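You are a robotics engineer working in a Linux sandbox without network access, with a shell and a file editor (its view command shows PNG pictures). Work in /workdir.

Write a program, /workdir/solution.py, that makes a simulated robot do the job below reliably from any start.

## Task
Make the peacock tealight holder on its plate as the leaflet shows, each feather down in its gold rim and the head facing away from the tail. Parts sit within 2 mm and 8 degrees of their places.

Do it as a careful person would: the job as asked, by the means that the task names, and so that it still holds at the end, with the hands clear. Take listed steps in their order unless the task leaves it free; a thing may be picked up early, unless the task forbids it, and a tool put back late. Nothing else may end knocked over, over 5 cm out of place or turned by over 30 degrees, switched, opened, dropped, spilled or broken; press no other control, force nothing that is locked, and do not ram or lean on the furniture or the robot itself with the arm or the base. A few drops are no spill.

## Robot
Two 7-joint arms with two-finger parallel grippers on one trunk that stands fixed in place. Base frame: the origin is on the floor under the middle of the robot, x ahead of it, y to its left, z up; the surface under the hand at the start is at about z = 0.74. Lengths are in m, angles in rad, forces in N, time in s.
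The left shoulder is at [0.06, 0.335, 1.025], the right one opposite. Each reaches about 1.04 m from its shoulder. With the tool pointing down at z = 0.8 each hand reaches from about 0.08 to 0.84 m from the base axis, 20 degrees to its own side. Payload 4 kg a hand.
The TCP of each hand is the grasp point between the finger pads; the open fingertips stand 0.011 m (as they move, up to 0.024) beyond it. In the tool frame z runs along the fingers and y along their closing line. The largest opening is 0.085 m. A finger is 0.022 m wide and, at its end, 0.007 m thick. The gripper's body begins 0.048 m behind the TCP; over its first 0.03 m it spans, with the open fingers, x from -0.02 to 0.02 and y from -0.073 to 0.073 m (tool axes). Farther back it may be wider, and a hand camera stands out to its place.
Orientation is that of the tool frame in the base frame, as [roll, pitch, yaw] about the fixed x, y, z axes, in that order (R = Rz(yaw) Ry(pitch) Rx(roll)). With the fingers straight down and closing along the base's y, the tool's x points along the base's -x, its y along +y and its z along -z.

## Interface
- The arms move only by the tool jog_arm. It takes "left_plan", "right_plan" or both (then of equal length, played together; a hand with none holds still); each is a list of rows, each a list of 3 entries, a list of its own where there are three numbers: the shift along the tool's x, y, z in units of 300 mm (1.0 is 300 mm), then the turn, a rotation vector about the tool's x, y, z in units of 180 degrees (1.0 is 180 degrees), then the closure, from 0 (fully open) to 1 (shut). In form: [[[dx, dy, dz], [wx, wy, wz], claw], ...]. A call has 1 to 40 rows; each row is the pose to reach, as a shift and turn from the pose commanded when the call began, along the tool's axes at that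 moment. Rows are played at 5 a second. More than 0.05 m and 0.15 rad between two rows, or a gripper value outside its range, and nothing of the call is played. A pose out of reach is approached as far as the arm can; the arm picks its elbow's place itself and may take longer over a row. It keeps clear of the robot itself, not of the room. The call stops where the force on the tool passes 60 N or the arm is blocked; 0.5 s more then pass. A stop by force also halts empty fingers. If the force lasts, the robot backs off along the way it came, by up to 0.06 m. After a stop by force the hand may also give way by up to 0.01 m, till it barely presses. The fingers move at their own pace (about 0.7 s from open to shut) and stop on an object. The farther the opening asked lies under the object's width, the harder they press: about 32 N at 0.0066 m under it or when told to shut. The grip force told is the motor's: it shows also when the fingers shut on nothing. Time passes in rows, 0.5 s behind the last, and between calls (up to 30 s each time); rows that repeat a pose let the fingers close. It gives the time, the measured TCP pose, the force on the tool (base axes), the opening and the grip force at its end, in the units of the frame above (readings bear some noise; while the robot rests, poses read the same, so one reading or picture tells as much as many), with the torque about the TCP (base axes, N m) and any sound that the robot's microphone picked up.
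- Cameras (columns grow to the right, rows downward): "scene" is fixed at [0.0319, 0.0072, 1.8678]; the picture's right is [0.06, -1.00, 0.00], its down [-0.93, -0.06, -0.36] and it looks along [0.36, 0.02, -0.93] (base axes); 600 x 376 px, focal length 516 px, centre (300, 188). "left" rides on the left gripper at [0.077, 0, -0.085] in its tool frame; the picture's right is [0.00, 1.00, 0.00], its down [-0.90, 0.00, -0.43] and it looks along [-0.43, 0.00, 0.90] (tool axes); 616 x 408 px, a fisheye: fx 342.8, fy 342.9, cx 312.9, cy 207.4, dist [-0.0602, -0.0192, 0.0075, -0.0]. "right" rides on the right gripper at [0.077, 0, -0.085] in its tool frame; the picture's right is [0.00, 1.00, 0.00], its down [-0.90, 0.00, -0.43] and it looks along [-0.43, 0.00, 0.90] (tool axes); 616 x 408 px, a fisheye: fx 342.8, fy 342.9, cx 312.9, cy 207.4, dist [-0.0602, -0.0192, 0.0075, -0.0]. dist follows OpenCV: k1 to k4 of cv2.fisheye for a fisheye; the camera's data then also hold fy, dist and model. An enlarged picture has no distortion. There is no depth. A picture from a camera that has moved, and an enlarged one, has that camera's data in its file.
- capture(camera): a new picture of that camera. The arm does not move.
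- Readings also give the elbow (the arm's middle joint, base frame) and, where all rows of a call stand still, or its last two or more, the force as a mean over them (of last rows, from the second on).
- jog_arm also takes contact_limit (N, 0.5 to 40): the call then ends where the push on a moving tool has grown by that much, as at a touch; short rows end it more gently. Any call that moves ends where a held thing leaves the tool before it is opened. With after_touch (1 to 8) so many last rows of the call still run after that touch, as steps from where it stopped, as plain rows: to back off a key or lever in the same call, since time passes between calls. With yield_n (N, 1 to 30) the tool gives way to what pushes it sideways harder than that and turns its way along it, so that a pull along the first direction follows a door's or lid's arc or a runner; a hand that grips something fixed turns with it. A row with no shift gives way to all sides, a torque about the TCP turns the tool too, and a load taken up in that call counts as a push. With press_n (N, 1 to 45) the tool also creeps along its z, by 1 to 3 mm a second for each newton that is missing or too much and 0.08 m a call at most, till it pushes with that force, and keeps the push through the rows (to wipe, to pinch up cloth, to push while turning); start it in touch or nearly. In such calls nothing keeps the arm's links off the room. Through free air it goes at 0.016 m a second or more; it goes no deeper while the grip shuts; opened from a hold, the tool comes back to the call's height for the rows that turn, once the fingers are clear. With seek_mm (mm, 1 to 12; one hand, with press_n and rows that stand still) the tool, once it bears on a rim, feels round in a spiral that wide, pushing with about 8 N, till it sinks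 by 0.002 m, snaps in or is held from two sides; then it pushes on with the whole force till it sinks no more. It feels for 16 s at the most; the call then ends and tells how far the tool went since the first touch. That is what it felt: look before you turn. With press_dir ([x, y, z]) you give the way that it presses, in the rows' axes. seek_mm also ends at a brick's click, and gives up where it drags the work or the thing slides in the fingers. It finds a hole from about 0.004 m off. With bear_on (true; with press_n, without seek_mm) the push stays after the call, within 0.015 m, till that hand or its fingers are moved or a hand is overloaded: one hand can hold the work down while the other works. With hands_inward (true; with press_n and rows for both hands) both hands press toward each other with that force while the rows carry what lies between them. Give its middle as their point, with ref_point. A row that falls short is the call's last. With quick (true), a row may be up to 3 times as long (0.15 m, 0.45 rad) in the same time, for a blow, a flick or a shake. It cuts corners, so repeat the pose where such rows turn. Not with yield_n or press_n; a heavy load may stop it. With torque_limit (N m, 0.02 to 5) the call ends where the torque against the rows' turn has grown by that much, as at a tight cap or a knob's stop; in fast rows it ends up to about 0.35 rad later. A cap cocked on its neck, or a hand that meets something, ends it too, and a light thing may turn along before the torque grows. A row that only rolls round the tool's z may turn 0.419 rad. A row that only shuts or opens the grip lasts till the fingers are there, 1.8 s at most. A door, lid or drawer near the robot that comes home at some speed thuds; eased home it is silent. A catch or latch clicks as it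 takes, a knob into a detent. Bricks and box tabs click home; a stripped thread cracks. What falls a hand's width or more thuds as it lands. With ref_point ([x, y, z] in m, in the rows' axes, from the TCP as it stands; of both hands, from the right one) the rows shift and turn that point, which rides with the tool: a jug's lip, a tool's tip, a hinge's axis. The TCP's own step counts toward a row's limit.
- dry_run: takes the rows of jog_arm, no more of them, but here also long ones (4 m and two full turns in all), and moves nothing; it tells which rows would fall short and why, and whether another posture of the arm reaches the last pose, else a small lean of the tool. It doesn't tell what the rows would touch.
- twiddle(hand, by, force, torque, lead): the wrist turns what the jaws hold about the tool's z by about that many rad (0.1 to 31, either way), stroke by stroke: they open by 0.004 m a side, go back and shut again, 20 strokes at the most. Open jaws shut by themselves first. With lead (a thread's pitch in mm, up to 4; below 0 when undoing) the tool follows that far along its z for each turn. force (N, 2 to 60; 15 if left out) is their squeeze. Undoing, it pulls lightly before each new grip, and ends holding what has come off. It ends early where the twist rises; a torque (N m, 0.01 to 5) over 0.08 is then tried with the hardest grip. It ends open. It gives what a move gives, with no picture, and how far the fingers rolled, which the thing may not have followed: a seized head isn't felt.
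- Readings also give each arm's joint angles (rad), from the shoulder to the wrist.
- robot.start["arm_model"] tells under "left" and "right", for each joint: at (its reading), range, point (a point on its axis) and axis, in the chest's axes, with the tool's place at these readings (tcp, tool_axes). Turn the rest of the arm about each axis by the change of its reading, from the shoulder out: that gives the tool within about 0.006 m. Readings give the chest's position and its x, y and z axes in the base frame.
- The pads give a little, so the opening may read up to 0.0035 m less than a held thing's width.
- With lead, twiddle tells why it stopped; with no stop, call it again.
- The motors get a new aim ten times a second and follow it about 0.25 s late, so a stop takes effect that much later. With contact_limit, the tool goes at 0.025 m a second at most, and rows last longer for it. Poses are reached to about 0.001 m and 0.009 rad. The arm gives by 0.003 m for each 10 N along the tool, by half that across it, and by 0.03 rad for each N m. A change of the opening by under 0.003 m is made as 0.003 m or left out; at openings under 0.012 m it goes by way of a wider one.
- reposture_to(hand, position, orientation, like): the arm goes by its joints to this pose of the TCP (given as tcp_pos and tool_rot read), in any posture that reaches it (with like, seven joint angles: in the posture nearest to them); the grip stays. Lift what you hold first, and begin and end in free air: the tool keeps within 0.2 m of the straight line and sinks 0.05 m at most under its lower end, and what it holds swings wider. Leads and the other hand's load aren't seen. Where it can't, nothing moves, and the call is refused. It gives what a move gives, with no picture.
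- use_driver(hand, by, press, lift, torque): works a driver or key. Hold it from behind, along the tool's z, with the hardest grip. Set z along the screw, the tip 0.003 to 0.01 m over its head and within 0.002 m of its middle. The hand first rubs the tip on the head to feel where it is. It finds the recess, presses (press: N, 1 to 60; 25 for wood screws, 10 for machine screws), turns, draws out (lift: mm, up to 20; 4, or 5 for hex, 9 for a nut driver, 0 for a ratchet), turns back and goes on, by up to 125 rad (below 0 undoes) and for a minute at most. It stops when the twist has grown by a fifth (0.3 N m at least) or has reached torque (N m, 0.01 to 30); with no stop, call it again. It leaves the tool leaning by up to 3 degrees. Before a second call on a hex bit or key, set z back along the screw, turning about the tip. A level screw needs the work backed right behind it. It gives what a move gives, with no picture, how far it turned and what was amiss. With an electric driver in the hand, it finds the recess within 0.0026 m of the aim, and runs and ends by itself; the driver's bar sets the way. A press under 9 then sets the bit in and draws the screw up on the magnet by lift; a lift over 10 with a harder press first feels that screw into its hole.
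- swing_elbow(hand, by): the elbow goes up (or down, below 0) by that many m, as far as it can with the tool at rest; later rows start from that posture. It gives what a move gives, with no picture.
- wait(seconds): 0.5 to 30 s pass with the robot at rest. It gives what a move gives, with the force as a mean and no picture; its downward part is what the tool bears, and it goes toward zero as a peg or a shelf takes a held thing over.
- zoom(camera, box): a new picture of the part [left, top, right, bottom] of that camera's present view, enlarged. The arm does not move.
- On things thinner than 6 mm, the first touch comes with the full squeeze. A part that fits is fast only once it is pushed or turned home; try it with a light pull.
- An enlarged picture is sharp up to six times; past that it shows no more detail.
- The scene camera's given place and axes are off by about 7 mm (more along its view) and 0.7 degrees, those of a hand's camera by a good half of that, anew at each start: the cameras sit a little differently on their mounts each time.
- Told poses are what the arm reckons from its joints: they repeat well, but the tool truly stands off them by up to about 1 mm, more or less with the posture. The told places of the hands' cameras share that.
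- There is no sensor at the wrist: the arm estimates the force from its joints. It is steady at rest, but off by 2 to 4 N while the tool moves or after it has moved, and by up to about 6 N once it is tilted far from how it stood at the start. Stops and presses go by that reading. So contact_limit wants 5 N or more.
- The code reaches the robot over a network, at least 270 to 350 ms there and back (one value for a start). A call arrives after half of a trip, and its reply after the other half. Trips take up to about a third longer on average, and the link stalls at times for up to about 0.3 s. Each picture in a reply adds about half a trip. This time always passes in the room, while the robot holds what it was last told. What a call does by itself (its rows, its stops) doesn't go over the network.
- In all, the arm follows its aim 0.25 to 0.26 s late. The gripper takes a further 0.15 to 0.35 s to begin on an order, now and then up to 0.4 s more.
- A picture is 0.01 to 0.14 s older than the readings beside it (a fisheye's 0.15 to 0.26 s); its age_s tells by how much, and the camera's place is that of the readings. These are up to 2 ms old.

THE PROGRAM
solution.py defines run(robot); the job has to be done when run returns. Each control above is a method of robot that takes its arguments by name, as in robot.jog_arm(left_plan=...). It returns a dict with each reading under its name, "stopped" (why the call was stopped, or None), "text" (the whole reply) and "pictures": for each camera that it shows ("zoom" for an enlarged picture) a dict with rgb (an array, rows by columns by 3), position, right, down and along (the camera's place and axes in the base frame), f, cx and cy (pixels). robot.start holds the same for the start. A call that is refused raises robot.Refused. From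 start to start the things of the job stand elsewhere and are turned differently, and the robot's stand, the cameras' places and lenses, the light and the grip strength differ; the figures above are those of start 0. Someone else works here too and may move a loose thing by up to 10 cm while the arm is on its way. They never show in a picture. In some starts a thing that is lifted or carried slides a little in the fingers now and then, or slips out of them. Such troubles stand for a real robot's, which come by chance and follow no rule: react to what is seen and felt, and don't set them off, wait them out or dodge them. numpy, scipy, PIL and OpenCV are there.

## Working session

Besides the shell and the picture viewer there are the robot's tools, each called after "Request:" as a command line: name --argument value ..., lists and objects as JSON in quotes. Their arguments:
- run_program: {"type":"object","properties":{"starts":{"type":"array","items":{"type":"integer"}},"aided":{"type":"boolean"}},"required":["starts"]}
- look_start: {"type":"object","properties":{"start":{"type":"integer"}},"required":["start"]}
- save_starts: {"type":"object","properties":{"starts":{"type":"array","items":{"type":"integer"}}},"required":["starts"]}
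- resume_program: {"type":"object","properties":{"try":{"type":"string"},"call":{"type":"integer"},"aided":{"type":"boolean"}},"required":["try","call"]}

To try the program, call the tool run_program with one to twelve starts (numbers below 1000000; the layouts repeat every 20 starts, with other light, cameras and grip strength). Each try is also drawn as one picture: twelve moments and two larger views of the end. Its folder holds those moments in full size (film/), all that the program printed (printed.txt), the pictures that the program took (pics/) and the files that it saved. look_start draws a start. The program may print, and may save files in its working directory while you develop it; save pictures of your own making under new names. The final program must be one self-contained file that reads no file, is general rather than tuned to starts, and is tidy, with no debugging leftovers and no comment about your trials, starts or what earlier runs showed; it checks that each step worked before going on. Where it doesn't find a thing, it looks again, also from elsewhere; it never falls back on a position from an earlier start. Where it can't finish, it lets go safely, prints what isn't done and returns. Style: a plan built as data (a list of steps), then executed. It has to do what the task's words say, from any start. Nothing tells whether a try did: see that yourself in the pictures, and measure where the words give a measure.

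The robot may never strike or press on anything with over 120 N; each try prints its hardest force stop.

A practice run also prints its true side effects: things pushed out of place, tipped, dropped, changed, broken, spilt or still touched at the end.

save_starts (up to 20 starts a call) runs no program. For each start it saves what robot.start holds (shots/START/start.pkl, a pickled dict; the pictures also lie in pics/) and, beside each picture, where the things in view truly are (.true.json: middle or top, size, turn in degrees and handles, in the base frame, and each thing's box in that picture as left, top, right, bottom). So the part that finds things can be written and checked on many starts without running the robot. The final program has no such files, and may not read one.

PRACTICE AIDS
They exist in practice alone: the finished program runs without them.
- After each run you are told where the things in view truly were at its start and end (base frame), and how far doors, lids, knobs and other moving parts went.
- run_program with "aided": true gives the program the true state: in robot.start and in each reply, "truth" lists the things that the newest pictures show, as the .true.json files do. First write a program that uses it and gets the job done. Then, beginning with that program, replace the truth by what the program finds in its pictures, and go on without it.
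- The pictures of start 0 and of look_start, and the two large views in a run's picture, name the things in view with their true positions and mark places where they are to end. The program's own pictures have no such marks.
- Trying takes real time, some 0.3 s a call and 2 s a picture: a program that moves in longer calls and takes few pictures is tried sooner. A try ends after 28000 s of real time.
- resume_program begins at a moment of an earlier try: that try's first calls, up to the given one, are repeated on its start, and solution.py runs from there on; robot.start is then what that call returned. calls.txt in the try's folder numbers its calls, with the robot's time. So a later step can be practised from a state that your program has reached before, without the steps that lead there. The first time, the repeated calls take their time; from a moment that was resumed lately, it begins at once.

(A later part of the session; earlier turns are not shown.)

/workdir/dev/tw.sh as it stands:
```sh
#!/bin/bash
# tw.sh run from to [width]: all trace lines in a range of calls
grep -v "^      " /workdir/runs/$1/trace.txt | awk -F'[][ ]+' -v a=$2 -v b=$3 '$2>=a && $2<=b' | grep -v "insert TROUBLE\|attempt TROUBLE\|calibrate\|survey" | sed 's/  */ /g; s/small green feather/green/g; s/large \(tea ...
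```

```bash
cd /workdir; cat src/80_builder* 
```

```text
# ---------------------------------------------------------------- doing the work

LOOKOUT_HEIGHT = 1.09
PARKING = {"left": tool_down((0.33, 0.52, LOOKOUT_HEIGHT), -np.pi / 2),
           "right": tool_down((0.33, -0.58, LOOKOUT_HEIGHT), np.pi / 2)}
LOOKOUTS = {"left": ((0.30, 0.33), (0.52, 0.33), (0.52, 0.06), (0.30, 0.06)),
            "right": ((0.30, -0.44), (0.52, -0.44), (0.52, -0.18), (0.30, -0.18))}
TOUCH = 7.0             # N
SQUEEZE = 9 * MM        # how far under a part's width the fingers are told to close
ATTEMPTS = 16


class Builder:
    """Moves one arm at a time while the other is parked."""

    def __init__(self, robot):
        self.arms = [Arm(robot, side) for side in ("left", "right")]
        self.world = World()
        self.puzzle = np.zeros(3)       # where a close look last failed; the next one there is from another side

    # ---- moving

    def travel(self, arm, goal):
        for other in self.arms:
            if other is not arm:
                self.park(other)
        self.arm = arm
        self.follow(arm, goal)

    def park(self, arm):
        if span(arm.aim[:3, 3] - PARKING[arm.side][:3, 3]) > 0.01:
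            self.follow(arm, PARKING[arm.side])

    def follow(self, arm, goal):
        """Takes the arm to the pose; where that fails, the next try goes another way or to another pose."""
        try:
            for T, joints in route(arm, goal, self.world.relief()):
                if not (arm.glide(T) if joints is None else arm.hop(T, joints)):
                    raise Trouble(f"the {arm.side} arm was stopped on its way: {arm.stopped or 'it fell short'}")
            arm.snags = 0
        except Trouble:
            self.check_load(arm)
            arm.snags += 1
            arm.chain.shunned += [joints for joints in [arm.chain.solve(goal)] if joints is not None]
            arm.raise_elbow()
            raise

    def by_turn(self):
        """The arms, the one at work first."""
        return sorted(self.arms, key=lambda arm: arm is not self.arm)

    # ---- getting to know the table

    def look_around(self):
        """Wide views of the whole table."""
        views = []
        for arm in self.by_turn():
            for x, y in LOOKOUTS[arm.side]:
                poses = (tool_down((x, y, LOOKOUT_HEIGHT), np.pi + swing) for swing in (0, 0.3, -0.3, 0.6, -0.6))
                lookout = next(filter(arm.chain.reaches, poses), None)
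                if lookout is not None:
                    self.travel(arm, lookout)
                    arm.set_opening(FULL_OPENING)
                    views.append(arm.look())
        return views

    def survey(self, views):
        """Finds the furniture, the plate and the loose things anew."""
        world = self.world
        world.find_furniture(views)
        if not world.find_plate(views):
            raise Trouble("the plate was not found")
        world.things = [thing for thing in world.things if thing.pose is not None]
        for view in views:
            world.notice(view)

    def get_ready(self):
        """Surveys the table and calibrates both hand cameras."""
        world = self.world
        for arm in self.arms:
            arm.glide(raised(arm.aim, max(LOOKOUT_HEIGHT - arm.aim[2, 3], 0)))
        views = balanced(self.look_around(), WORK_AREA + UP * world.felt)
        world.find_furniture(views)
        views = balanced(views, moved(world.mat, FELT.points))
        self.survey(views)
        heights = {arm: self.calibrate(arm) for arm in self.by_turn()}
        world.plate[2, 3] = np.mean(list(heights.values()))
        world.table = world.plate[2, 3] - PLATE_THICKNESS - MAT_THICKNESS
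        for arm, height in heights.items():
            arm.lens.lift += world.plate[2, 3] - height
        world.find_furniture(views)
        for thing in [thing for thing in world.things if thing.kind is HEAD]:
            if thing in world.things:
                self.examine(thing)

    def calibrate(self, arm):
        """Calibrates an arm's camera on the plate; gives the height of the plate as that arm has it."""
        world, views = self.world, []
        for side, slant in ((2.0, (0.3, 0)), (np.pi, (0.15, 0)), (-2.0, (0.3, 0))):
            middle = moved(world.plate, (0.025, 0, 0))
            poses = viewpoints(arm, middle, [slant], 0.28, world.relief(), side)
            if poses:
                self.travel(arm, poses[0])
                views.append(arm.look(middle, 0.15))
        if len(views) < 2:
            raise Trouble(f"the {arm.side} arm cannot look at the plate")
        plate, misfit = calibrate(arm.lens, views, arm.look(arm.aim[:3, 3], 0.085), world.plate)
        if misfit > 6:
            raise Trouble("the views of the plate do not agree")
        world.plate = raised(plate, world.plate[2, 3] - plate[2, 3])
        return plate[2, 3]

    def track_plate(self, views, reach=5 * MM, unseen=False):
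        """Brings the plate's pose up to date; says whether it is about where it was, or unseen if too little of it shows."""
        world, load = self.world, self.arm.load

        def hidden(view):
            held = [moved(view.tool @ load.pose, piece) for piece in load.kind.pieces] if load else []
            return view.gripper() | view.cover(held + world.seated_bodies(), 0.6 * MM / view.cell)

        give = (reach, reach, 1e-5, 1e-4, 1e-4, reach / 0.7)
        fit = align(PLATE_EDGES, "shine", views, world.plate, reach, give, hidden, exact=False)
        if fit.expected < 25:
            return unseen
        if fit.support > 0.55:
            world.plate = fit.pose
        return fit.support > 0.55

    def refind_plate(self, arm):
        """Looks for a plate that has been moved, from above its last place."""
        world = self.world
        for side in (np.pi, np.pi / 2, -np.pi / 2):
            poses = viewpoints(arm, moved(world.plate, (0.025, 0, 0)), [(0.15, 0)], 0.33, world.relief(), side)
            if not poses:
                continue
            self.travel(arm, poses[0])
            wide = arm.look()
            if world.find_plate([wide]) and self.track_plate([arm.look(moved(world.plate, (0.025, 0, 0)), 0.15)], 10 * MM):
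                world.things = [thing for thing in world.things if not world.on_plate(thing.place)]
                return
        raise Trouble("the plate was lost from sight")

    def look_closely(self, point, radius, slants=((0.48, 0.26), (0.12, -0.26)), side=None):
        """Views of a spot from two angles, taken by whichever arm can get there."""
        relief, distance = self.world.relief(), max(0.21, 0.13 + 1.4 * radius)
        for tilts, arm in product(((0.0,), (0.3, -0.3, 0.6, -0.6)), self.by_turn()):
            poses = viewpoints(arm, point, slants, distance, relief, side, tilts)
            if poses:
                views = []
                for T in poses:
                    self.travel(arm, T)
                    arm.set_opening(FULL_OPENING)
                    views.append(arm.look(point, radius))
                return views
        raise Trouble("a spot cannot be looked at")

    # ---- finding parts

    def examine(self, thing):
        """Looks closely at a loose thing; gives what is there, with its pose, or None."""
        world, kind = self.world, thing.kind
        side = heading(self.arm.aim[:3, 0]) + 2.1 if span((thing.place - self.puzzle)[:2]) < 0.03 else None
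        views = self.look_closely(thing.place, kind.radius + (0.04 if thing.pose is None else 0.025), side=side)
        found = None
        if thing.pose is not None:
            fit = fit_part(world, kind, views, thing.pose, 3 * MM)
            if fit.support > 0.85 * thing.support:
                found = Thing(kind, moved(fit.pose, kind.middle), fit.pose, support=fit.support)
        found = found or identify(world, views, thing)
        world.forget(thing)
        world.notice(self.arm.look())
        if found is None:
            self.puzzle = thing.place
            return None
        world.add(found)
        if found.kind.form == "feather":
            T = face_up(found, views)
            if T is None:
                side = heading(found.pose[:3, 2])
                T = face_up(found, self.look_closely(found.place, 0.04, [(0.6, 0)], side))
            if T is None:
                raise Trouble("the side with the gem could not be told")
            found.pose = T
        elif found.kind.is_ring and found.pose[2, 2] < 0:
            found.pose = turned_over(found.kind, found.pose)
        found.pose = levelled(world, found.kind, found.pose)
        return found

    def find(self, slot):
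        """A part for the slot, freshly looked at; it may turn out to be seated already."""
        world, kind = self.world, slot.kind
        for _ in range(2):
            for _ in range(8):
                options = [thing for thing in world.things
                           if thing.kind is kind or thing.pose is None and thing.kind.colour == kind.colour]
                if not options:
                    break
                best = min(options, key=lambda thing: (
                    thing.kind is not kind, not world.on_plate(thing.place), thing.failures,
                    thing.pose is None and thing.sightings < 2, span(thing.place - self.arm.aim[:3, 3])))
                found = self.is_at(slot, best) and self.inspect(slot, best) or self.examine(best)
                if found and found.kind is kind:
                    found.failures = best.failures
                    return found
            self.survey(self.look_around())
            self.refind_plate(self.arm)
        raise Trouble(f"no {kind.name} was found")

    def is_at(self, slot, thing):
        return span((thing.place - moved(self.seat(slot), slot.kind.middle))[:2]) < 0.8 * slot.kind.radius

    def examine_neighbours(self, thing):
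        for other in list(self.world.things):
            close = span((other.place - thing.place)[:2]) < thing.kind.radius + other.kind.radius + 25 * MM
            if close and other.pose is None and other.kind in PARTS and other in self.world.things:
                self.examine(other)

    # ---- picking up

    def seat(self, slot):
        """Where the slot's part belongs, in the base frame."""
        follows = self.world.seated[slot.holder][:2, 3] / 2 if slot.holder else (0, 0)
        return self.world.plate @ shift(*follows) @ slot.seat

    def target(self, slot):
        """Where the hand has to bring the slot's part."""
        return raised(self.seat(slot), slot.drop)

    def choose_grasp(self, thing, slot):
        """An arm and a grasp, if possible one that also seats the part; twice None if there is none."""
        relief, seat, options = self.world.relief(without=thing), self.target(slot), []
        seating, moving = grasps(thing, seat, relief)
        for candidates in (seating[:60], moving):
            for grasp, arm in product(candidates, self.arms):
                if options and grasp.cost > options[0][2].cost + 1:
                    break
                if not can_pick(arm, thing, grasp, relief):
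                    continue
                tools = [thing.pose @ grasp.tool]
                if grasp.seats:
                    tools.append(seating_pose(arm, Load(thing.kind, grasp, inv(grasp.settled)), seat, relief))
                if tools[-1] is not None:
                    wrist = [arm.joints[6]] + [arm.chain.solve(T)[6] for T in tools]
                    options.append((grasp.cost + 0.1 * np.abs(np.diff(wrist)).sum() + 0.5 * (arm is not self.arm), arm, grasp))
            if options:
                return min(options, key=lambda option: option[0])[1:]
        return None, None

    def drag(self, thing):
        """Draws a feather that the fingers cannot get round into the open, with their tips on top of it."""
        for arm in self.by_turn():
            poses = thing.kind.form == "feather" and dragging_poses(arm, thing, self.world.relief(without=thing))
            if poses:
                self.travel(arm, raised(poses[0], 0.02))
                arm.set_opening(DRAG_OPENING)
                arm.glide(raised(poses[0], -2 * MM), pace=1.5 * MM, contact_limit=5.0)
                way = (poses[1] - poses[0])[:3, 3]
                arm.glide(shift(*way) @ arm.aim, pace=2 * MM, press_n=5.0)
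                arm.glide(raised(arm.aim, 0.03), pace=0.01)
                thing.place, thing.pose = thing.place + way, shift(*way) @ thing.pose
                return
        raise Trouble(f"no grasp was found for the {thing.kind.name}")

    def nudge(self, thing):
        """Frees a bangle that has caught on the post's edge; gripped there, it would clamp the post."""
        for arm in self.by_turn():
            poses = nudging_poses(arm, thing, self.world.plate, self.world.relief(without=thing))
            if poses:
                self.travel(arm, raised(poses[0], 0.02))
                arm.set_opening(DRAG_OPENING)
                arm.glide(poses[0], pace=3 * MM, contact_limit=TOUCH)
                if not arm.glide(poses[1], pace=1 * MM, rest=1, contact_limit=TOUCH):
                    arm.glide(shift(*poses[1][:2, 3] - arm.aim[:2, 3]) @ arm.aim, pace=1 * MM, rest=3, press_n=5.0)
                arm.glide(raised(arm.aim, 0.03), pace=0.01)
                return
        raise Trouble(f"the {thing.kind.name} on the post cannot be reached")

    def pick(self, arm, thing, grasp):
        world, kind, width = self.world, thing.kind, grasp.hold.width
        back = standoff(kind, grasp)
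        self.travel(arm, backed(thing.pose @ grasp.tool, back))
        arm.set_opening(width + 2 * grasp.gap)
        fit = fit_part(world, kind, [arm.look(thing.place, kind.radius + 0.015)], thing.pose, 5 * MM, give=SLIDING)
        if fit.support < CONVINCING:
            raise Trouble(f"the {kind.name} is no longer where it was")
        tool = fit.pose @ grasp.tool
        arm.glide(backed(tool, back - 12 * MM))
        reached = arm.glide(tool, pace=3 * MM, contact_limit=TOUCH)
        if reached:
            arm.set_opening(width - SQUEEZE)
            if arm.stopped:
                arm.glide(arm.aim, rest=1)
        if not reached or not (arm.gripping and arm.opening < width + 3.5 * MM):
            arm.set_opening(width + 2 * grasp.gap)
            arm.glide(backed(arm.aim, back))
            raise Trouble(f"the fingers did not close on the {kind.name}")
        missed = inv(arm.tcp) @ fit.pose @ grasp.tool
        held = shift(missed[0, 3], 0, missed[2, 3]) @ inv(grasp.settled)
        arm.load = Load(kind, grasp, held, held)
        world.forget(thing)
        if grasp.seats:
            seen = measure_load(arm.load, arm.look(thing.place, 0.06), search=True)
            if seen.support > CERTAIN:
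                arm.load.pose = arm.load.taken = seen.pose
        below = world.relief().gap(moved(fit.pose, kind.body), WIDE)
        arm.glide(raised(arm.aim, 22 * MM - min(below, 0)), pace=0.01)
        self.check_load(arm)

    def check_load(self, arm):
        """Makes sure that the hand still holds its part; if not, notes where that fell."""
        load = arm.load
        if load and arm.stopped:
            arm.glide(arm.aim, rest=2)
        if load and not arm.gripping:
            arm.load = None
            place = moved(arm.tcp @ load.pose, load.kind.middle)
            self.world.things.append(Thing(load.kind, np.r_[place[:2], self.world.ground(place) + 7 * MM], sightings=2))
            raise Trouble(f"the {load.kind.name} slipped out of the fingers")

    def watch_load(self, arm, slot):
        """Takes a picture round the held part and measures how it sits in the fingers."""
        load = arm.load
        view = arm.look(moved(arm.aim @ load.pose, load.kind.middle), 0.06)
        seen = measure_load(load, view, 0.0 if slot.drop else self.world.plate[2, 3] + slot.entry + 1.5 * MM)
        slid = moved(seen.pose, load.kind.middle) - moved(load.taken, load.kind.middle)
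        if seen.support < CONVINCING or abs(slid[0]) > 1 * MM:
            arm.glide(raised(arm.aim, 0.015), pace=0.005)
            self.check_load(arm)
            raise Trouble(f"the {load.kind.name} has moved in the fingers")
        load.pose = seen.pose
        return view

    # ---- putting down

    def line_up(self, arm, slot, height):
        """Brings the held part to a height over its seat; says whether the plate was seen where it should be."""
        for n, tolerance in enumerate(np.array([0.3, 0.45, 0.55, 0.65, 0.75]) * MM):
            view = self.watch_load(arm, slot)
            if not self.track_plate([view], (2.5 if n else 5) * MM, unseen=n > 0):
                return False
            part, seat = view.tool @ arm.load.pose, self.target(slot)
            if slot.kind.form == "round":
                seat = pose(upright(part)[:3, :3], seat[:3, 3])
            goal = raised(seat, height)
            off = untwist(inv(goal) @ part)
            if span(off[:2]) < tolerance and abs(off[2]) < 1.5 * MM and span(off[3:]) < 1.5 * DEG:
                break
            arm.glide(goal @ inv(part) @ arm.aim, pace=0.01, rest=1)
            self.check_load(arm)
        return True

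    def insert(self, arm, slot):
        """Lowers the held part into its seat; says whether it got there."""
        world, depth = self.world, slot.entry - slot.seat[2, 3] - slot.drop
        for _ in range(4):
            tool = seating_pose(arm, arm.load, self.target(slot), world.relief(), -0.5 * MM)
            if tool is None:
                return False
            self.travel(arm, raised(tool, depth + 25 * MM))
            if not self.line_up(arm, slot, depth + 3 * MM):
                arm.glide(raised(arm.aim, 0.04))
                self.refind_plate(arm)
                continue
            height = (arm.tcp @ arm.load.pose)[2, 3] - self.target(slot)[2, 3]
            arm.glide(raised(arm.aim, -height - 0.3 * MM), pace=1.2 * MM, contact_limit=TOUCH)
            self.check_load(arm)
            if (arm.tcp @ arm.load.pose)[2, 3] - self.target(slot)[2, 3] < max(1.5 * MM, depth - 6 * MM):
                return True
            arm.glide(raised(arm.aim, 0.02), pace=0.005)
        return False

    def let_go(self, arm):
        """Opens the fingers a little and draws them clear; gives the part as a loose thing."""
        load, arm.load = arm.load, None
        T = arm.tcp @ load.pose
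        if load.kind.is_ring:
            arm.set_opening(load.grasp.hold.width - 2 * MM, rest=4)     # it springs back round before it falls
        arm.set_opening(load.grasp.hold.width + 2 * load.kind.gaps[-1])
        level = angle_between(T[:3, 2], UP) < 15 * DEG
        if not level:
            arm.glide(drawn_aside(arm.aim), pace=0.004)
        arm.glide(backed(arm.aim, standoff(load.kind, load.grasp)), pace=0.01)
        thing = Thing(load.kind, moved(T, load.kind.middle), T if level else None, sightings=2)
        self.world.things.append(thing)
        return thing

    def lay_down(self, arm, slot):
        """Lays the held part on the felt, as nearly upright as the hand can, where an arm can take it on."""
        world, seat = self.world, self.seat(slot)

        def reaches(other, point):
            return any(other.chain.reaches(tool_down(point + 0.03 * UP, side)) for side in (2.0, -2.0))

        spots = free_spots(world, slot.kind, seat[:3, 3])
        placers = [other for other in self.arms if reaches(other, seat[:3, 3])] or self.arms
        handy = [spot for spot in spots if any(reaches(other, spot) for other in placers)]
        tool = laying_pose(arm, handy[:8], world.relief())
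        if tool is None:
            tool = laying_pose(arm, spots, world.relief())
        if tool is None:
            raise Trouble(f"no place was found to lay the {slot.kind.name} down")
        self.travel(arm, raised(tool, 0.03))
        arm.glide(raised(tool, 8 * MM), pace=0.005, contact_limit=TOUCH)
        arm.glide(tool, pace=1.5 * MM, contact_limit=TOUCH)
        self.check_load(arm)
        self.let_go(arm)

    # ---- checking

    def inspect(self, slot, thing=None):
        """Looks at the slot; gives the part that is there, if any, and notes it as seated or as loose."""
        world, kind = self.world, slot.kind
        world.seated.pop(slot, None)
        for _ in range(2):
            views = self.look_closely(moved(self.seat(slot), kind.middle), 0.065)
            if self.track_plate(views):
                break
            self.refind_plate(self.arm)
        fit = fit_seated(world, slot, views, self.seat(slot))
        found = Thing(kind, moved(fit.pose, kind.middle), fit.pose, support=fit.support)
        if fit.support > CONVINCING and kind.form == "feather":
            found.pose = face_up(found, views)
        if fit.support <= CONVINCING or found.pose is None:
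            return None
        world.forget(thing)
        world.add(found)
        if slot.holds(inv(world.plate) @ found.pose):
            world.forget(found)
            world.seated[slot] = inv(world.plate) @ found.pose
        return found

    def review(self):
        """Checks that everything seated so far, and not covered by a later part, is still in its place."""
        world = self.world
        self.refind_plate(self.arm)
        views = self.look_closely(moved(world.plate, (0.025, 0, 0.01)), 0.14, ((0.4, 0.2), (0.2, -0.2)))
        self.track_plate(views)
        for slot in list(world.seated):
            covered = any(span((other.seat - slot.seat)[:2, 3]) < 1 * MM and other.seat[2, 3] > slot.seat[2, 3]
                          for other in world.seated)
            if not covered:
                fit = fit_seated(world, slot, views, world.plate @ world.seated[slot])
                if fit.support < CONVINCING or not slot.holds(inv(world.plate) @ fit.pose):
                    self.inspect(slot)

    # ---- one step

    def attempt(self, slot):
        """Takes a part and seats it, or does what makes that possible in the next attempt."""
        thing = self.find(slot)
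        if slot in self.world.seated:
            return
        if slot.kind.is_ring and self.is_at(slot, thing):
            self.nudge(thing)
            return
        self.examine_neighbours(thing)
        thing.failures += 1
        arm, grasp = self.choose_grasp(thing, slot)
        if grasp is None:
            self.drag(thing)
            return
        self.pick(arm, thing, grasp)
        if grasp.seats and self.insert(arm, slot):
            self.inspect(slot, self.let_go(arm))
        else:
            self.lay_down(arm, slot)

    def free_hands(self, slot):
        """Puts down whatever a hand still holds."""
        for arm in self.arms:
            try:
                self.check_load(arm)
                if arm.load:
                    self.lay_down(arm, slot)
            except Trouble:
                if arm.load:
                    drop = self.world.relief().gap(moved(arm.tcp, arm.extent()), NEAR)
                    arm.glide(raised(arm.aim, -drop), pace=0.004, contact_limit=TOUCH)
                    self.let_go(arm)
```

```bash
cd /workdir; cat src/90_run* src/50_world* src/55_route*; cat src/40_arm*
```

```text
def persist(action, what):
    """Tries an action a few times; says whether it went through."""
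    for _ in range(3):
        try:
            action()
            return True
        except Trouble as trouble:
            print(f"{what}: {trouble}")
    return False


def execute(builder, plan):
    """Works on the first step that is not done, until a last look finds all of them done."""
    seated, attempts = builder.world.seated, dict.fromkeys(plan, 0)
    while len(seated) < len(plan):
        slot = next(slot for slot in plan if slot not in seated)
        attempts[slot] += 1
        if attempts[slot] > ATTEMPTS:
            return
        try:
            builder.attempt(slot)
        except Trouble as trouble:
            print(f"{slot}: {trouble}")
            builder.free_hands(slot)
        if len(seated) == len(plan):
            persist(builder.review, "the last look")


def run(robot):
    builder = Builder(robot)
    if persist(builder.get_ready, "the survey"):
        execute(builder, PLAN)
    for arm in builder.by_turn():
        persist(lambda: builder.park(arm), "parking")
    undone = [str(slot) for slot in PLAN if slot not in builder.world.seated]
    print("Not done: " + "; ".join(undone) if undone else "The peacock tealight holder is finished.")
# ---------------------------------------------------------------- what is on the table

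MAT_HALF = np.array([0.150, 0.350])
LEAFLET_HALF, LEAFLET_LENGTH, LEAFLET_LEAN = 0.21, 0.305, 30 * DEG
LEAFLET = Solid(moved(turn("y", LEAFLET_LEAN), lattice((0,), (-LEAFLET_HALF, LEAFLET_HALF), (0.004, LEAFLET_LENGTH))))
FELT = Solid(lattice(*[(3 * MM - half, half - 3 * MM) for half in MAT_HALF], (0,)))
AREA = (np.array([0.0, -1.0]), np.array([1.15, 0.9]))
WORK_AREA = lattice((0.33, 0.56), (-0.32, 0.22), (0,))
WALL_BEYOND_MAT = 0.28


@dataclass(eq=False)
class Thing:
    """A loose thing; its pose is known once it has been looked at closely."""
    kind: Kind
    place: np.ndarray
    pose: np.ndarray = None
    distance: float = 0.0       # from how near it has been seen
    sightings: int = 1
    support: float = 0.8        # how well its pose fitted the pictures
    failures: int = 0


def rectangle(x0, x1, y0, y1):
    return lattice((x0, x1), (y0, y1), (0,))


def match(overhead, evidence, patches, yaws):
    """The level pose at which weighted patches best match the evidence, and the score out of 1."""
    half = int(max(np.linalg.norm(points[:, :2], axis=1).max() for points, _ in patches) / overhead.cell) + 1
    padded = np.pad(evidence * overhead.seen, half).astype(np.float32)
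    best = (-1.0, None)
    for yaw in yaws:
        template = np.zeros((2 * half + 1,) * 2, np.float32)
        for points, weight in patches:
            corners = moved(turn("z", yaw), points)[:, :2] / overhead.cell + half
            cv2.fillConvexPoly(template, cv2.convexHull(np.round(corners * 16).astype(np.int32)), weight, shift=4)
        _, score, _, at = cv2.minMaxLoc(cv2.matchTemplate(padded, template / np.abs(template).sum(), cv2.TM_CCORR))
        if score > best[0]:
            best = (score, pose(None, overhead.place(at)) @ turn("z", yaw))
    return best[1], best[0]


def recognise(view, colour, contour, level):
    """The loose thing that a patch of colour may be, or None."""
    hull = cv2.convexHull(contour)
    middle, sides, _ = cv2.minAreaRect((view.on_level(hull[:, 0], level)[:, :2] / MM).astype(np.float32))
    short, long = np.sort(sides) + view.cell / MM
    inside = cv2.fillConvexPoly(np.zeros(view.raw.shape[:2], np.uint8), hull, 1) > 0
    own = inside & (view.map(colour) > 0.5)
    filled, light = own.sum() / inside.sum(), np.percentile(view.tone[2][own], 30)
    if colour == "gold":
        kind = None if long < 36 or long > 90 or short < 18 else CUP if filled > 0.6 else GOLD_BANGLE
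    elif colour == "white":
        kind = TEALIGHT if 28 < long < 50 and short > 18 and filled > 0.7 else None
    elif colour == "purple":
        kind = PURPLE_BANGLE if long > 35 else None
    elif colour == "wood":
        kind = STAND if 18 < long < 38 and short > 14 else None
    elif colour == "blue" and (long > 48 or light < -1.5):
        kind = HEAD if 18 < long < 130 else None
    else:
        kind = {"green": GREEN, "teal": TEAL, "blue": BLUE}[colour] if 12 < long < 80 and short > 7 else None
    place = np.r_[np.array(middle) * MM, level]
    return kind and Thing(kind, place, distance=span(place - view.eye))


class Relief:
    """The height of whatever stands on each spot of the table."""
    CELL = 1 * MM

    def __init__(self, table, bodies):
        heights = np.full(np.round((AREA[1] - AREA[0]) / self.CELL).astype(int)[::-1], table, np.float32)
        for body in sorted(bodies, key=lambda body: body[:, 2].max()):
            corners = np.round((body[:, :2] - AREA[0]) / self.CELL * 16).astype(np.int32)
            cv2.fillConvexPoly(heights, cv2.convexHull(corners), float(body[:, 2].max()), shift=4)
        self.layers = {0: heights}

    def gap(self, points, margin):
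        """How far the lowest of the points (last but one axis) stays above the things within a margin of it."""
        cells = round(margin / self.CELL)
        if cells not in self.layers:
            self.layers[cells] = cv2.dilate(self.layers[0], np.ones((2 * cells + 1,) * 2))
        return (points[..., 2] - sample(self.layers[cells], (points[..., :2] - AREA[0]) / self.CELL)).min(-1)


class World:
    """What the cameras have found so far."""

    def __init__(self):
        self.table = TABLE_GUESS
        self.plate = self.mat = self.leaflet = None
        self.things = []
        self.seated = {}        # slot -> pose in the plate's frame

    @property
    def felt(self):
        return self.table + MAT_THICKNESS

    def on_plate(self, point):
        outline = cv2.convexHull(PLATE_OUTLINE[:, :2].astype(np.float32))
        return cv2.pointPolygonTest(outline, moved(inv(self.plate), point)[:2].tolist(), False) > 0

    def forget(self, thing):
        self.things = [other for other in self.things if other is not thing]

    def add(self, thing):
        """Notes an examined thing in place of the earlier sightings of it."""
        body = cv2.convexHull(self.body_of(thing)[:, :2].astype(np.float32))
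        self.things = [other for other in self.things if other.kind.colour != thing.kind.colour
                       or cv2.pointPolygonTest(body, other.place[:2].tolist(), True) < -8 * MM] + [thing]

    def ground(self, point):
        """The height of the table, mat or plate under a point."""
        if self.on_plate(point):
            return self.plate[2, 3]
        return self.felt if (np.abs(moved(inv(self.mat), point)[:2]) < MAT_HALF + 5 * MM).all() else self.table

    def body_of(self, thing):
        if thing.pose is not None:
            return moved(thing.pose, thing.kind.body)
        return thing.place * (1, 1, 0) + circle(thing.kind.radius, self.ground(thing.place) + np.ptp(thing.kind.body[:, 2]) + 2 * MM)

    def seated_bodies(self, but=None):
        return [moved(self.plate @ T, slot.kind.body) for slot, T in self.seated.items() if slot is not but]

    def leaflet_body(self):
        foot = rectangle(-0.004, 0.19, -LEAFLET_HALF - 0.004, LEAFLET_HALF + 0.004)
        top = LEAFLET.points[LEAFLET.points[:, 2] > 0.1] * (1, 1.03, 1.03)
        return moved(self.leaflet, np.vstack([foot, top]))

    def relief(self, without=None):
        """The obstacles, leaving out one loose thing; before the survey, anything may be as tall as the leaflet."""
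        if self.plate is None:
            return Relief(self.table + LEAFLET_LENGTH * np.cos(LEAFLET_LEAN), [])
        bodies = [moved(self.mat, rectangle(*(np.outer(MAT_HALF + 1 * MM, (-1, 1)).ravel()))), moved(self.plate, PLATE_OUTLINE)]
        bodies += [moved(self.plate, body) for body in PLATE_FITTINGS] + self.seated_bodies()
        bodies += [self.body_of(thing) for thing in self.things if without is None or not (
            thing is without or thing.pose is None and span((thing.place - without.place)[:2]) < 0.7 * without.kind.radius)]
        bodies += [moved(self.mat, rectangle(-1, 1, -1.5, -MAT_HALF[1] - WALL_BEYOND_MAT) + UP)]
        if self.leaflet is not None:
            side = LEAFLET_HALF + 3 * MM
            for rise in np.arange(0.01, LEAFLET_LENGTH * np.cos(LEAFLET_LEAN) + 0.02, 0.01):
                strip = rectangle((rise - 0.01) * np.tan(LEAFLET_LEAN) - 6 * MM, 0.2, -side, side)
                bodies.append(moved(self.leaflet, strip + UP * rise))
        return Relief(self.table, bodies)

    def blind(self, view):
        """The pixels in which the table cannot be seen."""
        if self.leaflet is None:
            return view.gripper()
        return view.gripper() | view.cover([self.leaflet_body()], 2)

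    def fixtures(self, view, colour, but=None):
        """The pixels where that colour belongs to the plate or to what is already seated on it."""
        bodies = [moved(self.plate @ T, slot.kind.body) for slot, T in self.seated.items()
                  if slot is not but and (slot.kind.colour == colour or colour in ("gold", "white"))]
        if colour in ("gold", "white"):
            bodies += [moved(self.plate, body) for body in PLATE_FITTINGS]
        if colour == "wood":
            felt = view.cover([moved(self.mat, FELT.points * (0.97, 0.985, 1))])
            return ~felt | view.cover([moved(self.plate, PLATE_OUTLINE * 1.05)])
        return view.cover(bodies, 2.0 * MM / view.cell + 1)

    def find_plate(self, views):
        """Finds the plate roughly, by its red outline; says whether it did."""
        overhead = Overhead(views, self.blind, *AREA, self.felt + PLATE_THICKNESS, 4 * MM)
        evidence = overhead.map("red") - np.maximum(overhead.map("felt"), overhead.map("wood"))
        plate, score = match(overhead, evidence, [(PLATE_OUTLINE * 1.2, -1.0), (PLATE_OUTLINE, 1.0)], np.arange(0, 360, 4) * DEG)
        if score > 0.35:
            self.plate = plate
        return score > 0.35

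    def find_furniture(self, views):
        """Finds the mat and the leaflet."""
        overhead = Overhead(views, View.gripper, *AREA, self.felt, 3 * MM)
        wood, (x, y) = overhead.map("wood"), MAT_HALF
        patches = [(rectangle(-x - 0.03, x + 0.03, -y - 0.03, y + 0.03), -1.0), (rectangle(-x, x, -y, y), 1.0),
                   (rectangle(0.03 - x, x - 0.03, 0.03 - y, y - 0.03), 0.1)]
        mat, score = match(overhead, 1 - 2 * wood, patches, np.arange(-45, 46, 1.5) * DEG)
        if score < 0.4:
            raise Trouble("the mat was not found")
        self.mat = align(FELT, "felt", views, mat, 8 * MM, SLIDING, View.gripper).pose

        on_mat = (np.abs(moved(inv(self.mat), overhead.points)[..., :2]) < MAT_HALF + 3 * MM).all(-1)
        near = np.linalg.norm(overhead.points - self.mat[:3, 3], axis=2) < 0.5
        evidence = ((1 - wood) * ramp(overhead.tone[2], -0.3, 0.4) - wood) * (near & ~on_mat)
        y = LEAFLET_HALF
        patches = [(rectangle(-0.025, 0.05, -y - 0.06, y + 0.06), -1.0), (rectangle(0, 0.05, -y, y), 1.0)]
        leaflet, score = match(overhead, evidence, patches, heading(self.mat[:3, 0]) + np.arange(-45, 46, 1.5) * DEG)
        if score < 0.45:
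            raise Trouble("the leaflet was not found")
        self.leaflet = align(LEAFLET, "paper", views, raised(leaflet, -MAT_THICKNESS), 20 * MM, SLIDING, View.gripper).pose

    def sightings(self, view, colour, but=None):
        """The things of a colour that a view shows whole, each with its contour."""
        blind, found = self.blind(view), []
        edge = cv2.dilate(blind.astype(np.uint8), disc(2)) > 0
        for contour in view.blobs(colour, ~blind & ~self.fixtures(view, colour, but)):
            if not view.contains(contour).all() or sample(edge, contour).mean() > 0.15:
                continue
            rough = view.on_level(contour.mean(0), self.felt)
            if (np.abs(moved(inv(self.mat), rough)[:2]) < MAT_HALF + 0.24).all():
                thing = recognise(view, colour, contour, self.ground(rough) + 7 * MM)
                found += [(thing, contour)] if thing else []
        return found

    def same(self, view, old, new, contour):
        """Whether a new sighting is of a thing that is already known."""
        slack = 0.015 * new.distance + 3 * MM
        if old.pose is None:
            return span((new.place - old.place)[:2]) < 0.6 * max(old.kind.radius, new.kind.radius) + slack
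        outline = cv2.convexHull(view.project(self.body_of(old)).astype(np.float32))
        return cv2.pointPolygonTest(outline, contour.mean(0).tolist(), True) > -slack * view.f / new.distance

    def notice(self, view):
        """Brings the list of loose things up to date with a view."""
        blind = cv2.dilate(self.blind(view).astype(np.uint8), disc(0.02 / view.cell)) > 0
        missed = []
        for thing in self.things:
            rim = view.project(thing.place + circle(thing.kind.radius + 0.015, n=8))
            if span(thing.place - view.eye) < 0.32 and view.contains(rim).all() and not sample(blind, rim).any():
                spot = view.cover([self.body_of(thing)])
                if np.maximum(view.map(thing.kind.colour), view.map("white"))[spot].mean() < 0.15:      # glare is white
                    missed.append(thing)
        for colour in ("green", "teal", "blue", "purple", "gold", "white", "wood"):
            for new, contour in self.sightings(view, colour):
                twins = [old for old in self.things if old.kind.colour == colour and self.same(view, old, new, contour)]
                if not twins:
                    self.things.append(new)
                    continue
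                old = min(twins, key=lambda old: span(new.place - old.place))
                old.sightings += 1
                missed = [thing for thing in missed if thing is not old]
                if old.pose is None and new.distance < old.distance:
                    old.kind, old.place, old.distance = new.kind, new.place, new.distance
        self.things = [thing for thing in self.things if thing not in missed]


# ---------------------------------------------------------------- ways through the air

NEAR, WIDE, FAR = 1 * MM, 7 * MM, 18 * MM       # margins for the fingers, the rest of the hand, and travel
HEADROOM = 15 * MM


def legs(chain, start, goal, depth=0):
    """Splits a move by the joints till it keeps near the straight line; gives its stops and the poses passed."""
    count = int(np.abs(goal - start).max() / 0.04) + 5
    passed = np.array([chain.forward(joints)[0] for joints in np.linspace(start, goal, count)])
    ends = passed[[0, -1], :3, 3]
    strays = np.linalg.norm(passed[:, :3, 3] - np.linspace(*ends, count), axis=1).max() > 0.14
    if not strays and passed[:, 2, 3].min() > ends[:, 2].min() - 0.015:
        return [goal], passed
    middle = chain.converge((start + goal) / 2, pose(passed[count // 2, :3, :3], ends.mean(0)))
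    if depth > 2 or middle is None or not chain.allows(middle, -0.03):
        return None
    halves = [legs(chain, start, middle, depth + 1), legs(chain, middle, goal, depth + 1)]
    return None if None in halves else (halves[0][0] + halves[1][0], np.concatenate([halves[0][1], halves[1][1]]))


def swept(poses, points):
    return np.einsum("nij,pj->npi", poses[:, :3, :3], points) + poses[:, None, :3, 3]


def exits(arm, T, joints, relief):
    """Poses in free air that lie a straight glide from T, each with its distance and posture."""
    points, found = arm.extent(), []
    home = unit((arm.chain.shoulder - T[:3, 3]) * (1, 1, 0))
    least = min(relief.gap(moved(T, points), WIDE), 5 * MM) - 1 * MM
    room = min(arm.chain.room(joints), 0) - 0.025
    ways = np.roll(unit(np.array([UP, UP + home, UP + (1, 0, 0), UP - home, 0.3 * UP + home])), -arm.snags, 0)
    for distance in (0.0, 0.02, 0.045, 0.08, 0.13, 0.2, 0.29):
        for way in ways:
            glide = np.array([pose(None, way * part) @ T for part in np.linspace(0, distance, int(distance / 0.01) + 1)])
            if relief.gap(moved(glide[-1], points), FAR) < HEADROOM or relief.gap(swept(glide, points), WIDE).min() < least:
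                continue
            posture = arm.chain.converge(joints, glide[-1]) if distance else joints
            if not distance or posture is not None and arm.chain.allows(posture, room) and np.abs(posture - joints).max() < 1.3:
                found.append((distance, glide[-1], posture))
                break
    return found


def route(arm, goal, relief):
    """The lowest clear way to a pose: a list of poses, each with its posture, or with None for a glide."""
    posture = arm.chain.solve(goal)
    if posture is None:
        raise Trouble(f"a pose is out of the {arm.side} arm's reach")
    pairs = product(exits(arm, arm.aim, arm.joints, relief), exits(arm, goal, posture, relief))
    for (rise, start, first), (fall, end, last) in sorted(pairs, key=lambda pair: pair[0][0] + pair[1][0]):
        way = legs(arm.chain, first, last)
        if way and relief.gap(swept(way[1], arm.extent()), FAR).min() > HEADROOM - 5 * MM:
            hops = [(arm.chain.forward(joints)[0], joints) for joints in way[0][:-1]] + [(end, last)]
            return [(start, None)] * (rise > 0) + hops + [(goal, None)] * (fall > 0)
    raise Trouble(f"no clear way was found for the {arm.side} arm")


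def swings(step):
    """Turns about the vertical, the smallest first."""
    return np.array(sorted(range(step - 180, 181, step), key=abs)) * DEG


def handiest(arm, options):
    """Of lists of poses, the first in reach without a long turn of the wrist, else the first in reach, else None."""
    fallback = None
    for poses in options:
        if all(map(arm.chain.reaches, poses)):
            if abs(arm.chain.solve(poses[0])[6] - arm.joints[6]) < 2.2:
                return poses
            fallback = fallback or poses
    return fallback


def viewpoint(point, side, tilt, slant, distance):
    """The tool's pose from which its camera sees the point, slanting off the tool's axis toward its x and y."""
    rotation = (tool_down((0, 0, 0), side) @ turn("y", tilt))[:3, :3]
    return pose(rotation, point + rotation @ (distance * unit(np.r_[slant, -1.0]) - CAMERA[:3, 3]))


def viewpoints(arm, point, slants, distance, relief, side=None, tilts=(0.0, 0.3, -0.3, 0.6, -0.6)):
    """One clear pose for each slant, with the camera as near as may be to a side (or to where it is); else None."""
    points, wanted = arm.extent(), heading(arm.aim[:3, 0]) if side is None else side
    for tilt in tilts:
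        options = ([viewpoint(point, wanted + swing, tilt, slant, distance) for slant in slants] for swing in swings(30))
        options = (poses for poses in options if all(relief.gap(moved(T, points), FAR) > HEADROOM for T in poses))
        poses = handiest(arm, options) if side is None else next(filter(None, (handiest(arm, [o]) for o in options)), None)
        if poses:
            return poses
    return None


# ---------------------------------------------------------------- the arms

class Chain:
    """Kinematics of one arm, from the model in robot.start."""

    def __init__(self, start, side):
        model = start["arm_model"][side]
        chest = pose(np.array(start["chest axes"]).T, start["chest position"])
        self.zero = np.array(model["at"])
        self.limits = np.array(model["range"])
        self.points = moved(chest, model["point"])
        self.axes = unit(np.array(model["axis"]) @ chest[:3, :3].T)
        self.tool = chest @ pose(Rotation.from_matrix(np.array(model["tool_axes"]).T).as_matrix(), model["tcp"])
        self.shoulder, self.pole = self.points[1], moved(chest, (-0.05, 0, 0))
        self.shunned = []       # postures that the robot lately failed to get to

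    def skeleton(self, joints):
        """The tool's pose, and a point and the direction of each joint's axis."""
        T, points, axes = np.eye(4), np.empty((7, 3)), np.empty((7, 3))
        for i, (point, axis) in enumerate(zip(self.points, self.axes)):
            points[i], axes[i] = T[:3, :3] @ point + T[:3, 3], T[:3, :3] @ axis
            rotation = spin(axis * (joints[i] - self.zero[i]))
            T = T @ pose(rotation, point - rotation @ point)
        return T @ self.tool, points, axes

    def forward(self, joints):
        """The tool's pose and the Jacobian."""
        T, points, axes = self.skeleton(joints)
        return T, np.vstack([np.cross(axes, T[:3, 3] - points).T, axes.T])

    def room(self, joints):
        """How much farther than needed the links stay from the other arm and the camera's pole, and the hand from its own arm."""
        T, points, _ = self.skeleton(joints)
        hand = np.linspace(points[5], backed(T, 0.08)[:3, 3], 4)[:, :2]
        links = np.vstack([np.linspace(points[1], points[3], 6)[:, :2], np.linspace(points[3], points[5], 7)[:, :2], hand])
        uprights = ((links, self.shoulder[:2] * (1, -1), 0.2), (links, self.pole[:2], 0.15), (hand, self.shoulder[:2], 0.18))
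        return min(np.linalg.norm(part - upright, axis=1).min() - needed for part, upright, needed in uprights)

    def converge(self, joints, goal):
        joints = joints.copy()
        for _ in range(30):
            T, jacobian = self.forward(joints)
            error = np.r_[goal[:3, 3] - T[:3, 3], cv2.Rodrigues(goal[:3, :3] @ T[:3, :3].T)[0].ravel()]
            if span(error) < 1e-4:
                return (joints + np.pi) % (2 * np.pi) - np.pi
            jacobian[:, 2] = 0
            step = jacobian.T @ np.linalg.solve(jacobian @ jacobian.T + 1e-4 * np.eye(6), error)
            joints += step * min(1.0, 0.5 / np.abs(step).max())
        return None

    def allows(self, joints, least_room=0.0):
        """Whether a posture keeps off the joints' limits and the robot itself."""
        within = ((joints > self.limits[:, 0] + 0.05) & (joints < self.limits[:, 1] - 0.05)).all() and joints[3] > 0.25
        return bool(within and self.room(joints) > least_room)

    def reaches(self, goal):
        """Whether the pose has a posture that is worth trying."""
        joints = self.solve(goal)
        return joints is not None and all(np.abs(joints - other).max() > 0.25 for other in self.shunned[-4:])

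    def solve(self, goal):
        """An elbow-up posture for the pose, away from joint limits, singularities and the robot itself, or None."""
        wrist = moved(goal, [0, 0, -0.31]) - self.shoulder
        if not 0.29 < span(wrist) < 0.725:
            return None
        for swivel in (0.0, 0.35, -0.35, 0.7, -0.7):
            joints = np.array([0.0, 0.6, swivel, 1.5, 0.0, 1.1, 0.0])
            T = self.forward(joints)[0]
            bearing = heading(wrist) - heading(T[:3, 3] - self.shoulder)
            joints[0] = ((bearing + np.pi) % (2 * np.pi) - np.pi) * np.sign(self.axes[0, 2])
            T, jacobian = self.forward(joints)
            joints[6] = heading(T[:3, :3].T @ goal[:3, 0]) * np.sign(jacobian[3:, 6] @ T[:3, 2])
            joints = self.converge(joints, goal)
            if joints is None:
                continue
            slack = np.minimum(joints - self.limits[:, 0], self.limits[:, 1] - joints)
            if slack.min() > 0.12 and slack[6] > 0.2 and joints[3] > 0.35 and joints[5] > 0.3 and abs(joints[4]) < 2.0:
                if self.room(joints) > 0:
                    return joints
        return None


class Arm:
    """One arm with its gripper and hand camera."""

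    def __init__(self, robot, side):
        self.robot, self.side = robot, side
        self.chain = Chain(robot.start, side)
        self.lens = Lens()
        self.closure = 0.0
        self.load = None
        self.snags = 0          # how many ways in a row it could not follow
        self.bias = np.zeros(3)     # from where the tool reads to where its camera's place puts it
        self.read(robot.start)
        self.aim = self.tcp

    def read(self, reply):
        told = {name[len(self.side) + 1:]: value for name, value in reply.items() if name.startswith(self.side + "_")}
        self.tcp = pose(Rotation.from_euler("xyz", told["tool_rot"]).as_matrix(), told["tcp_pos"] + self.bias)
        self.joints = np.array(told["joint angles"])
        self.opening = told["gripper_width"]
        self.force, self.squeeze = np.array(told["wrist_force"]), told["gripper_force"]
        self.stopped = reply["stopped"]

    def arrive(self, reply, goal):
        """Takes in a move's reply; says whether the move ran to its end."""
        self.read(reply)
        done = not self.stopped and span(self.tcp[:3, 3] - goal[:3, 3]) < 6 * MM
        self.aim = goal if done else self.tcp
        return done

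    def hop(self, goal, joints, splits=2):
        """Goes by the joints to the pose, in the posture given; a refused move is tried in halves."""
        try:
            reply = self.robot.reposture_to(
                hand=self.side, position=(goal[:3, 3] - self.bias).tolist(), like=joints.tolist(),
                orientation=Rotation.from_matrix(goal[:3, :3]).as_euler("xyz").tolist())
        except self.robot.Refused as refusal:
            if not splits:
                raise Trouble(f"the {self.side} arm cannot go there: {refusal}") from None
            middle = (self.joints + joints) / 2
            return self.hop(self.chain.forward(middle)[0], middle, splits - 1) and self.hop(goal, joints, splits - 1)
        return self.arrive(reply, goal)

    def glide(self, goal, pace=0.03, rest=0, **options):
        """Goes in a straight line to the pose, in rows no longer than pace."""
        way = untwist(inv(self.aim) @ goal)
        count = int(np.clip(np.ceil(max(span(way[:3]) / pace, span(way[3:]) / 0.1)), 1, 40 - rest))
        shares = np.r_[np.arange(1, count + 1) / count, np.ones(rest)]
        rows = [[(way[:3] * s / 0.3).tolist(), (way[3:] * s / np.pi).tolist(), self.closure] for s in shares]
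        try:
            reply = self.robot.jog_arm(**{self.side + "_plan": rows}, **options)
        except self.robot.Refused as refusal:
            raise Trouble(f"the {self.side} arm cannot go there: {refusal}") from None
        return self.arrive(reply, goal)

    def raise_elbow(self):
        try:
            self.read(self.robot.swing_elbow(hand=self.side, by=0.2))
        except self.robot.Refused as refusal:
            raise Trouble(f"the {self.side} elbow cannot be raised: {refusal}") from None

    def set_opening(self, opening, rest=1):
        closure = float(np.clip(1 - opening / FULL_OPENING, 0, 1))
        if closure != self.closure:
            self.closure = closure
            self.glide(self.aim, rest=rest)

    @property
    def gripping(self):
        """Whether the fingers, which are never told to shut fully, press on something."""
        return self.squeeze > 1.0

    def extent(self):
        """Points on the hand and on what it holds, in the tool frame."""
        load = [moved(self.load.pose, self.load.kind.body)] if self.load else []
        return np.vstack([hand_points(self.opening), finger_points(self.opening, 0)] + load)

    def look(self, point=None, radius=0.0):
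        """A picture of the ball of that radius round the point, or a wide one."""
        box, distance = WIDE_BOX, 1.06 * (moved(self.aim, CAMERA[:3, 3])[2] - TABLE_GUESS)
        if point is not None:
            q = moved(inv(self.aim @ CAMERA @ self.lens.mount), point)
            off = np.arctan2(span(q[:2]), q[2])
            middle = np.array([313, 207]) + 343 * off * (1 - 0.06 * off ** 2 - 0.02 * off ** 4) * unit(q[:2])
            middle = np.clip(middle, 20, (596, 388))
            half = max(343 * np.arctan2(radius, span(q)), 35)
            box, distance = np.clip(np.r_[middle - half, middle + half], 0, (616, 408, 616, 408)), q[2]
        reply = self.robot.zoom(camera=self.side, box=[int(v) for v in box])
        view = View(reply["pictures"]["zoom"], self.lens, self.opening, distance)
        error = view.tool[:3, 3] - self.tcp[:3, 3]
        self.bias, self.aim, self.tcp = self.bias + error, shift(*error) @ self.aim, shift(*error) @ self.tcp
        return view
```

```bash
cd /workdir/dev; ./tw.sh 025_start2 720 758 260; echo; ./tw.sh 025_start6 552 590 260; cat trace.py
```

```text
[ 559 1347] lay_down green [ 426.7 -140. 763.9] s0.80 n2 
[ 566 1360] ex left green [ 409.4 -138.2 762.4 179.8 -0.3 -7.5] s1.00 n1 mid [ 413.1 -138.7 756.5] TRUE purple silk [ 342. -120. 754.] yaw-176 tilt18 
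[ 566 1360] EXP tilt 180 [ 413.1 -138.7 756.5]
[ 566 1360] choose_grasp left w16 gap3.5 lean120 cost44.0 [-17.1 0. -11.3 0. 60. 0. ] tool [ 392.4 -135.9 773.6 179.5 -60.3 -7.1] 
[ 575 1389] pick opening 14.8 F 18.2 load [-16.9 0. -11.5 0. 60. 0. ] 
[ 576 1389] REFUSED reposture_to it found no way there; nothing moved
[ 584 1411] lay_down green [ 425.8 -139.9 763.9] s0.80 n2 


# ---- development tracing (not part of the program)
import pickle, time, traceback, functools
np.set_printoptions(suppress=True, linewidth=220, precision=1)
LOG, LINES, CLOCK = [], [], [0.0]
def rpy(T): return np.r_[T[:3,3]*1000,np.degrees(Rotation.from_matrix(T[:3,:3]).as_euler('xyz'))]
def say(*a): LINES.append(f"[{len(LOG):4d} {CLOCK[0]:6.0f}] "+' '.join(str(x) for x in a))
class Recorder:
    def __init__(s, robot): s.robot, s.start, s.Refused = robot, robot.start, robot.Refused
    def __getattr__(s, name):
        def call(**k):
            try: r = getattr(s.robot, name)(**k)
            except s.robot.Refused as e:
                LOG.append((name, k, str(e))); say('REFUSED', name, e); raise
            q = dict(r); q['pictures'] = {c: {a: b for a, b in p.items() if a != 'rgb'} for c, p in r.get('pictures', {}).items()}
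            LOG.append((name, k, q)); CLOCK[0] = r.get('time', CLOCK[0])
            if r.get('stopped'): say('STOPPED', name, r['stopped'])
            return r
        return call
def wrap(owner, name, show):
    f = owner[name] if isinstance(owner, dict) else getattr(owner, name)
    @functools.wraps(f)
    def g(*a, **k):
        t0 = time.process_time()
        try: r = f(*a, **k)
        except Trouble as e:
            say(name, 'TROUBLE', e); raise
        try: m = show(r, *a, **k)
        except Exception as e: m = f'(trace error {e!r})'
        if m is not None: say(name, m, '(%.1fs)' % (time.process_time()-t0) if time.process_time()-t0 > 3 else '')
        return r
    if isinstance(owner, dict): owner[name] = g
    else: setattr(owner, name, g)
def th(t): return None if t is None else f"{t.kind.name} {rpy(t.pose) if t.pose is not None else t.place*1000} s{t.support:.2f} n{t.sightings}"
def gr(g): return f"w{g.hold.width*1000:.0f} gap{g.gap*1000:.1f} lean{lean(g.settled)/DEG:.0f} cost{g.cost:.1f} {rpy(g.tool)}"
G = globals()
_align = align
LAST = []
def align(*a, **k):
    f = _align(*a, **k); LAST.append((a[3], f)); del LAST[:-6]; return f
def lastfit(i): s, f = LAST[i]; return f"s{f.support:.2f}/{f.expected} d{rpy(inv(s)@f.pose)}"
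wrap(Builder, 'survey', lambda r, b, v: f"plate {rpy(b.world.plate)} mat {rpy(b.world.mat)} leaflet {rpy(b.world.leaflet)} grey {[a.lens.grey for a in b.arms]}\n" + '\n'.join('      '+th(t) for t in b.world.things))
wrap(G, 'calibrate', lambda r, lens, *a: f"{rpy(r[0])} misfit {r[1]:.1f} mount {untwist(lens.mount)*1000}")
wrap(Builder, 'examine', lambda r, b, t: f"{b.arm.side} {th(t)} -> {th(r)} " + (f"mid {r.place*1000} "+truth(r.place) if r else ''))
wrap(Builder, 'choose_grasp', lambda r, b, t, s: f"{r[0].side} {gr(r[1])} tool {rpy(t.pose@r[1].tool)}" if r[0] else 'none')
wrap(Builder, 'drag', lambda r, b, t: th(t))
wrap(Builder, 'pick', lambda r, b, a, t, g: f"opening {a.opening*1000:.1f} F {a.squeeze} load {rpy(inv(a.load.pose))}")
def truth(p, T=np.eye(4)):
    r = LOG[-1][2] if LOG and not isinstance(LOG[-1][2], str) else {}
    ts = r.get('truth'); ts = ts.get('things') if isinstance(ts, dict) else ts
    if not ts: return ''
    t = min(ts, key=lambda t: span(np.array(t['centre'])-p)+('plate' in t['name']))
    return f"TRUE {t['name'][:12]} {moved(inv(T),t['centre'])*1000} yaw{t['yaw']-heading(T[:3,0])/DEG:.0f} tilt{t['tilt']}"
def ml(r, l, v, *a, **k):
    m = moved(r.pose, l.kind.middle)
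    return f"s{r.support:.2f} d{(m-moved(l.taken,l.kind.middle))[:2]*1000} yaw{untwist(inv(l.taken)@r.pose)[5]/DEG:.1f} mid {m*1000} " + truth(moved(v.tool, m), v.tool)
wrap(G, 'measure_load', ml)
wrap(Builder, 'track_plate', lambda r, b, *a, **k: f"{r} {lastfit(-1)}")
def lu(r, b, a, s, h): return f"{r} off {rpy(inv(b.target(s))@a.tcp@a.load.pose)} aim-tcp {(a.aim-a.tcp)[:3,3]*1000}"
wrap(Builder, 'line_up', lu)
wrap(Builder, 'insert', lambda r, b, a, s: f"{r} off {rpy(inv(b.target(s))@a.tcp@a.load.pose)} force {a.force}")
wrap(Builder, 'nudge', lambda r, b, t: th(t))
wrap(Builder, 'inspect', lambda r, b, s, t=None: f"{s}: {s in b.world.seated} " + (str(rpy(inv(b.world.plate@s.seat)@r.pose)) if r else 'NONE') + ' ' + ' '.join('%.2f' % f.support for _, f in LAST) + ' ' + truth(moved(b.seat(s), s.kind.middle), b.seat(s)))
wrap(Builder, 'lay_down', lambda r, b, a, s: th(b.world.things[-1]))
wrap(Builder, 'refind_plate', lambda r, b, a: rpy(b.world.plate))
wrap(Builder, 'review', lambda r, b: len(b.world.seated))
wrap(Builder, 'attempt', lambda r, b, s: f"==== {s} {s in b.world.seated}")
wrap(G, 'route', lambda r, a, g, rel: f"{a.side} {len(r)} legs" if len(r) > 3 else None)
_run = run
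def run(robot):
    t0 = time.time()
    try: _run(Recorder(robot))
    except Exception:
        say(traceback.format_exc()); print(traceback.format_exc()[-1500:])
    finally:
        print('calls', len(LOG), 'sim', round(CLOCK[0]), 'cpu', round(time.process_time()), 'real', round(time.time()-t0))
        if 'REPLAY' not in G:
            st = dict(robot.start); st.pop('pictures', None)
            pickle.dump(dict(start=st, log=LOG), open('log.pkl', 'wb'))
            open('trace.txt', 'w').write('\n'.join(LINES)+'\n')
```

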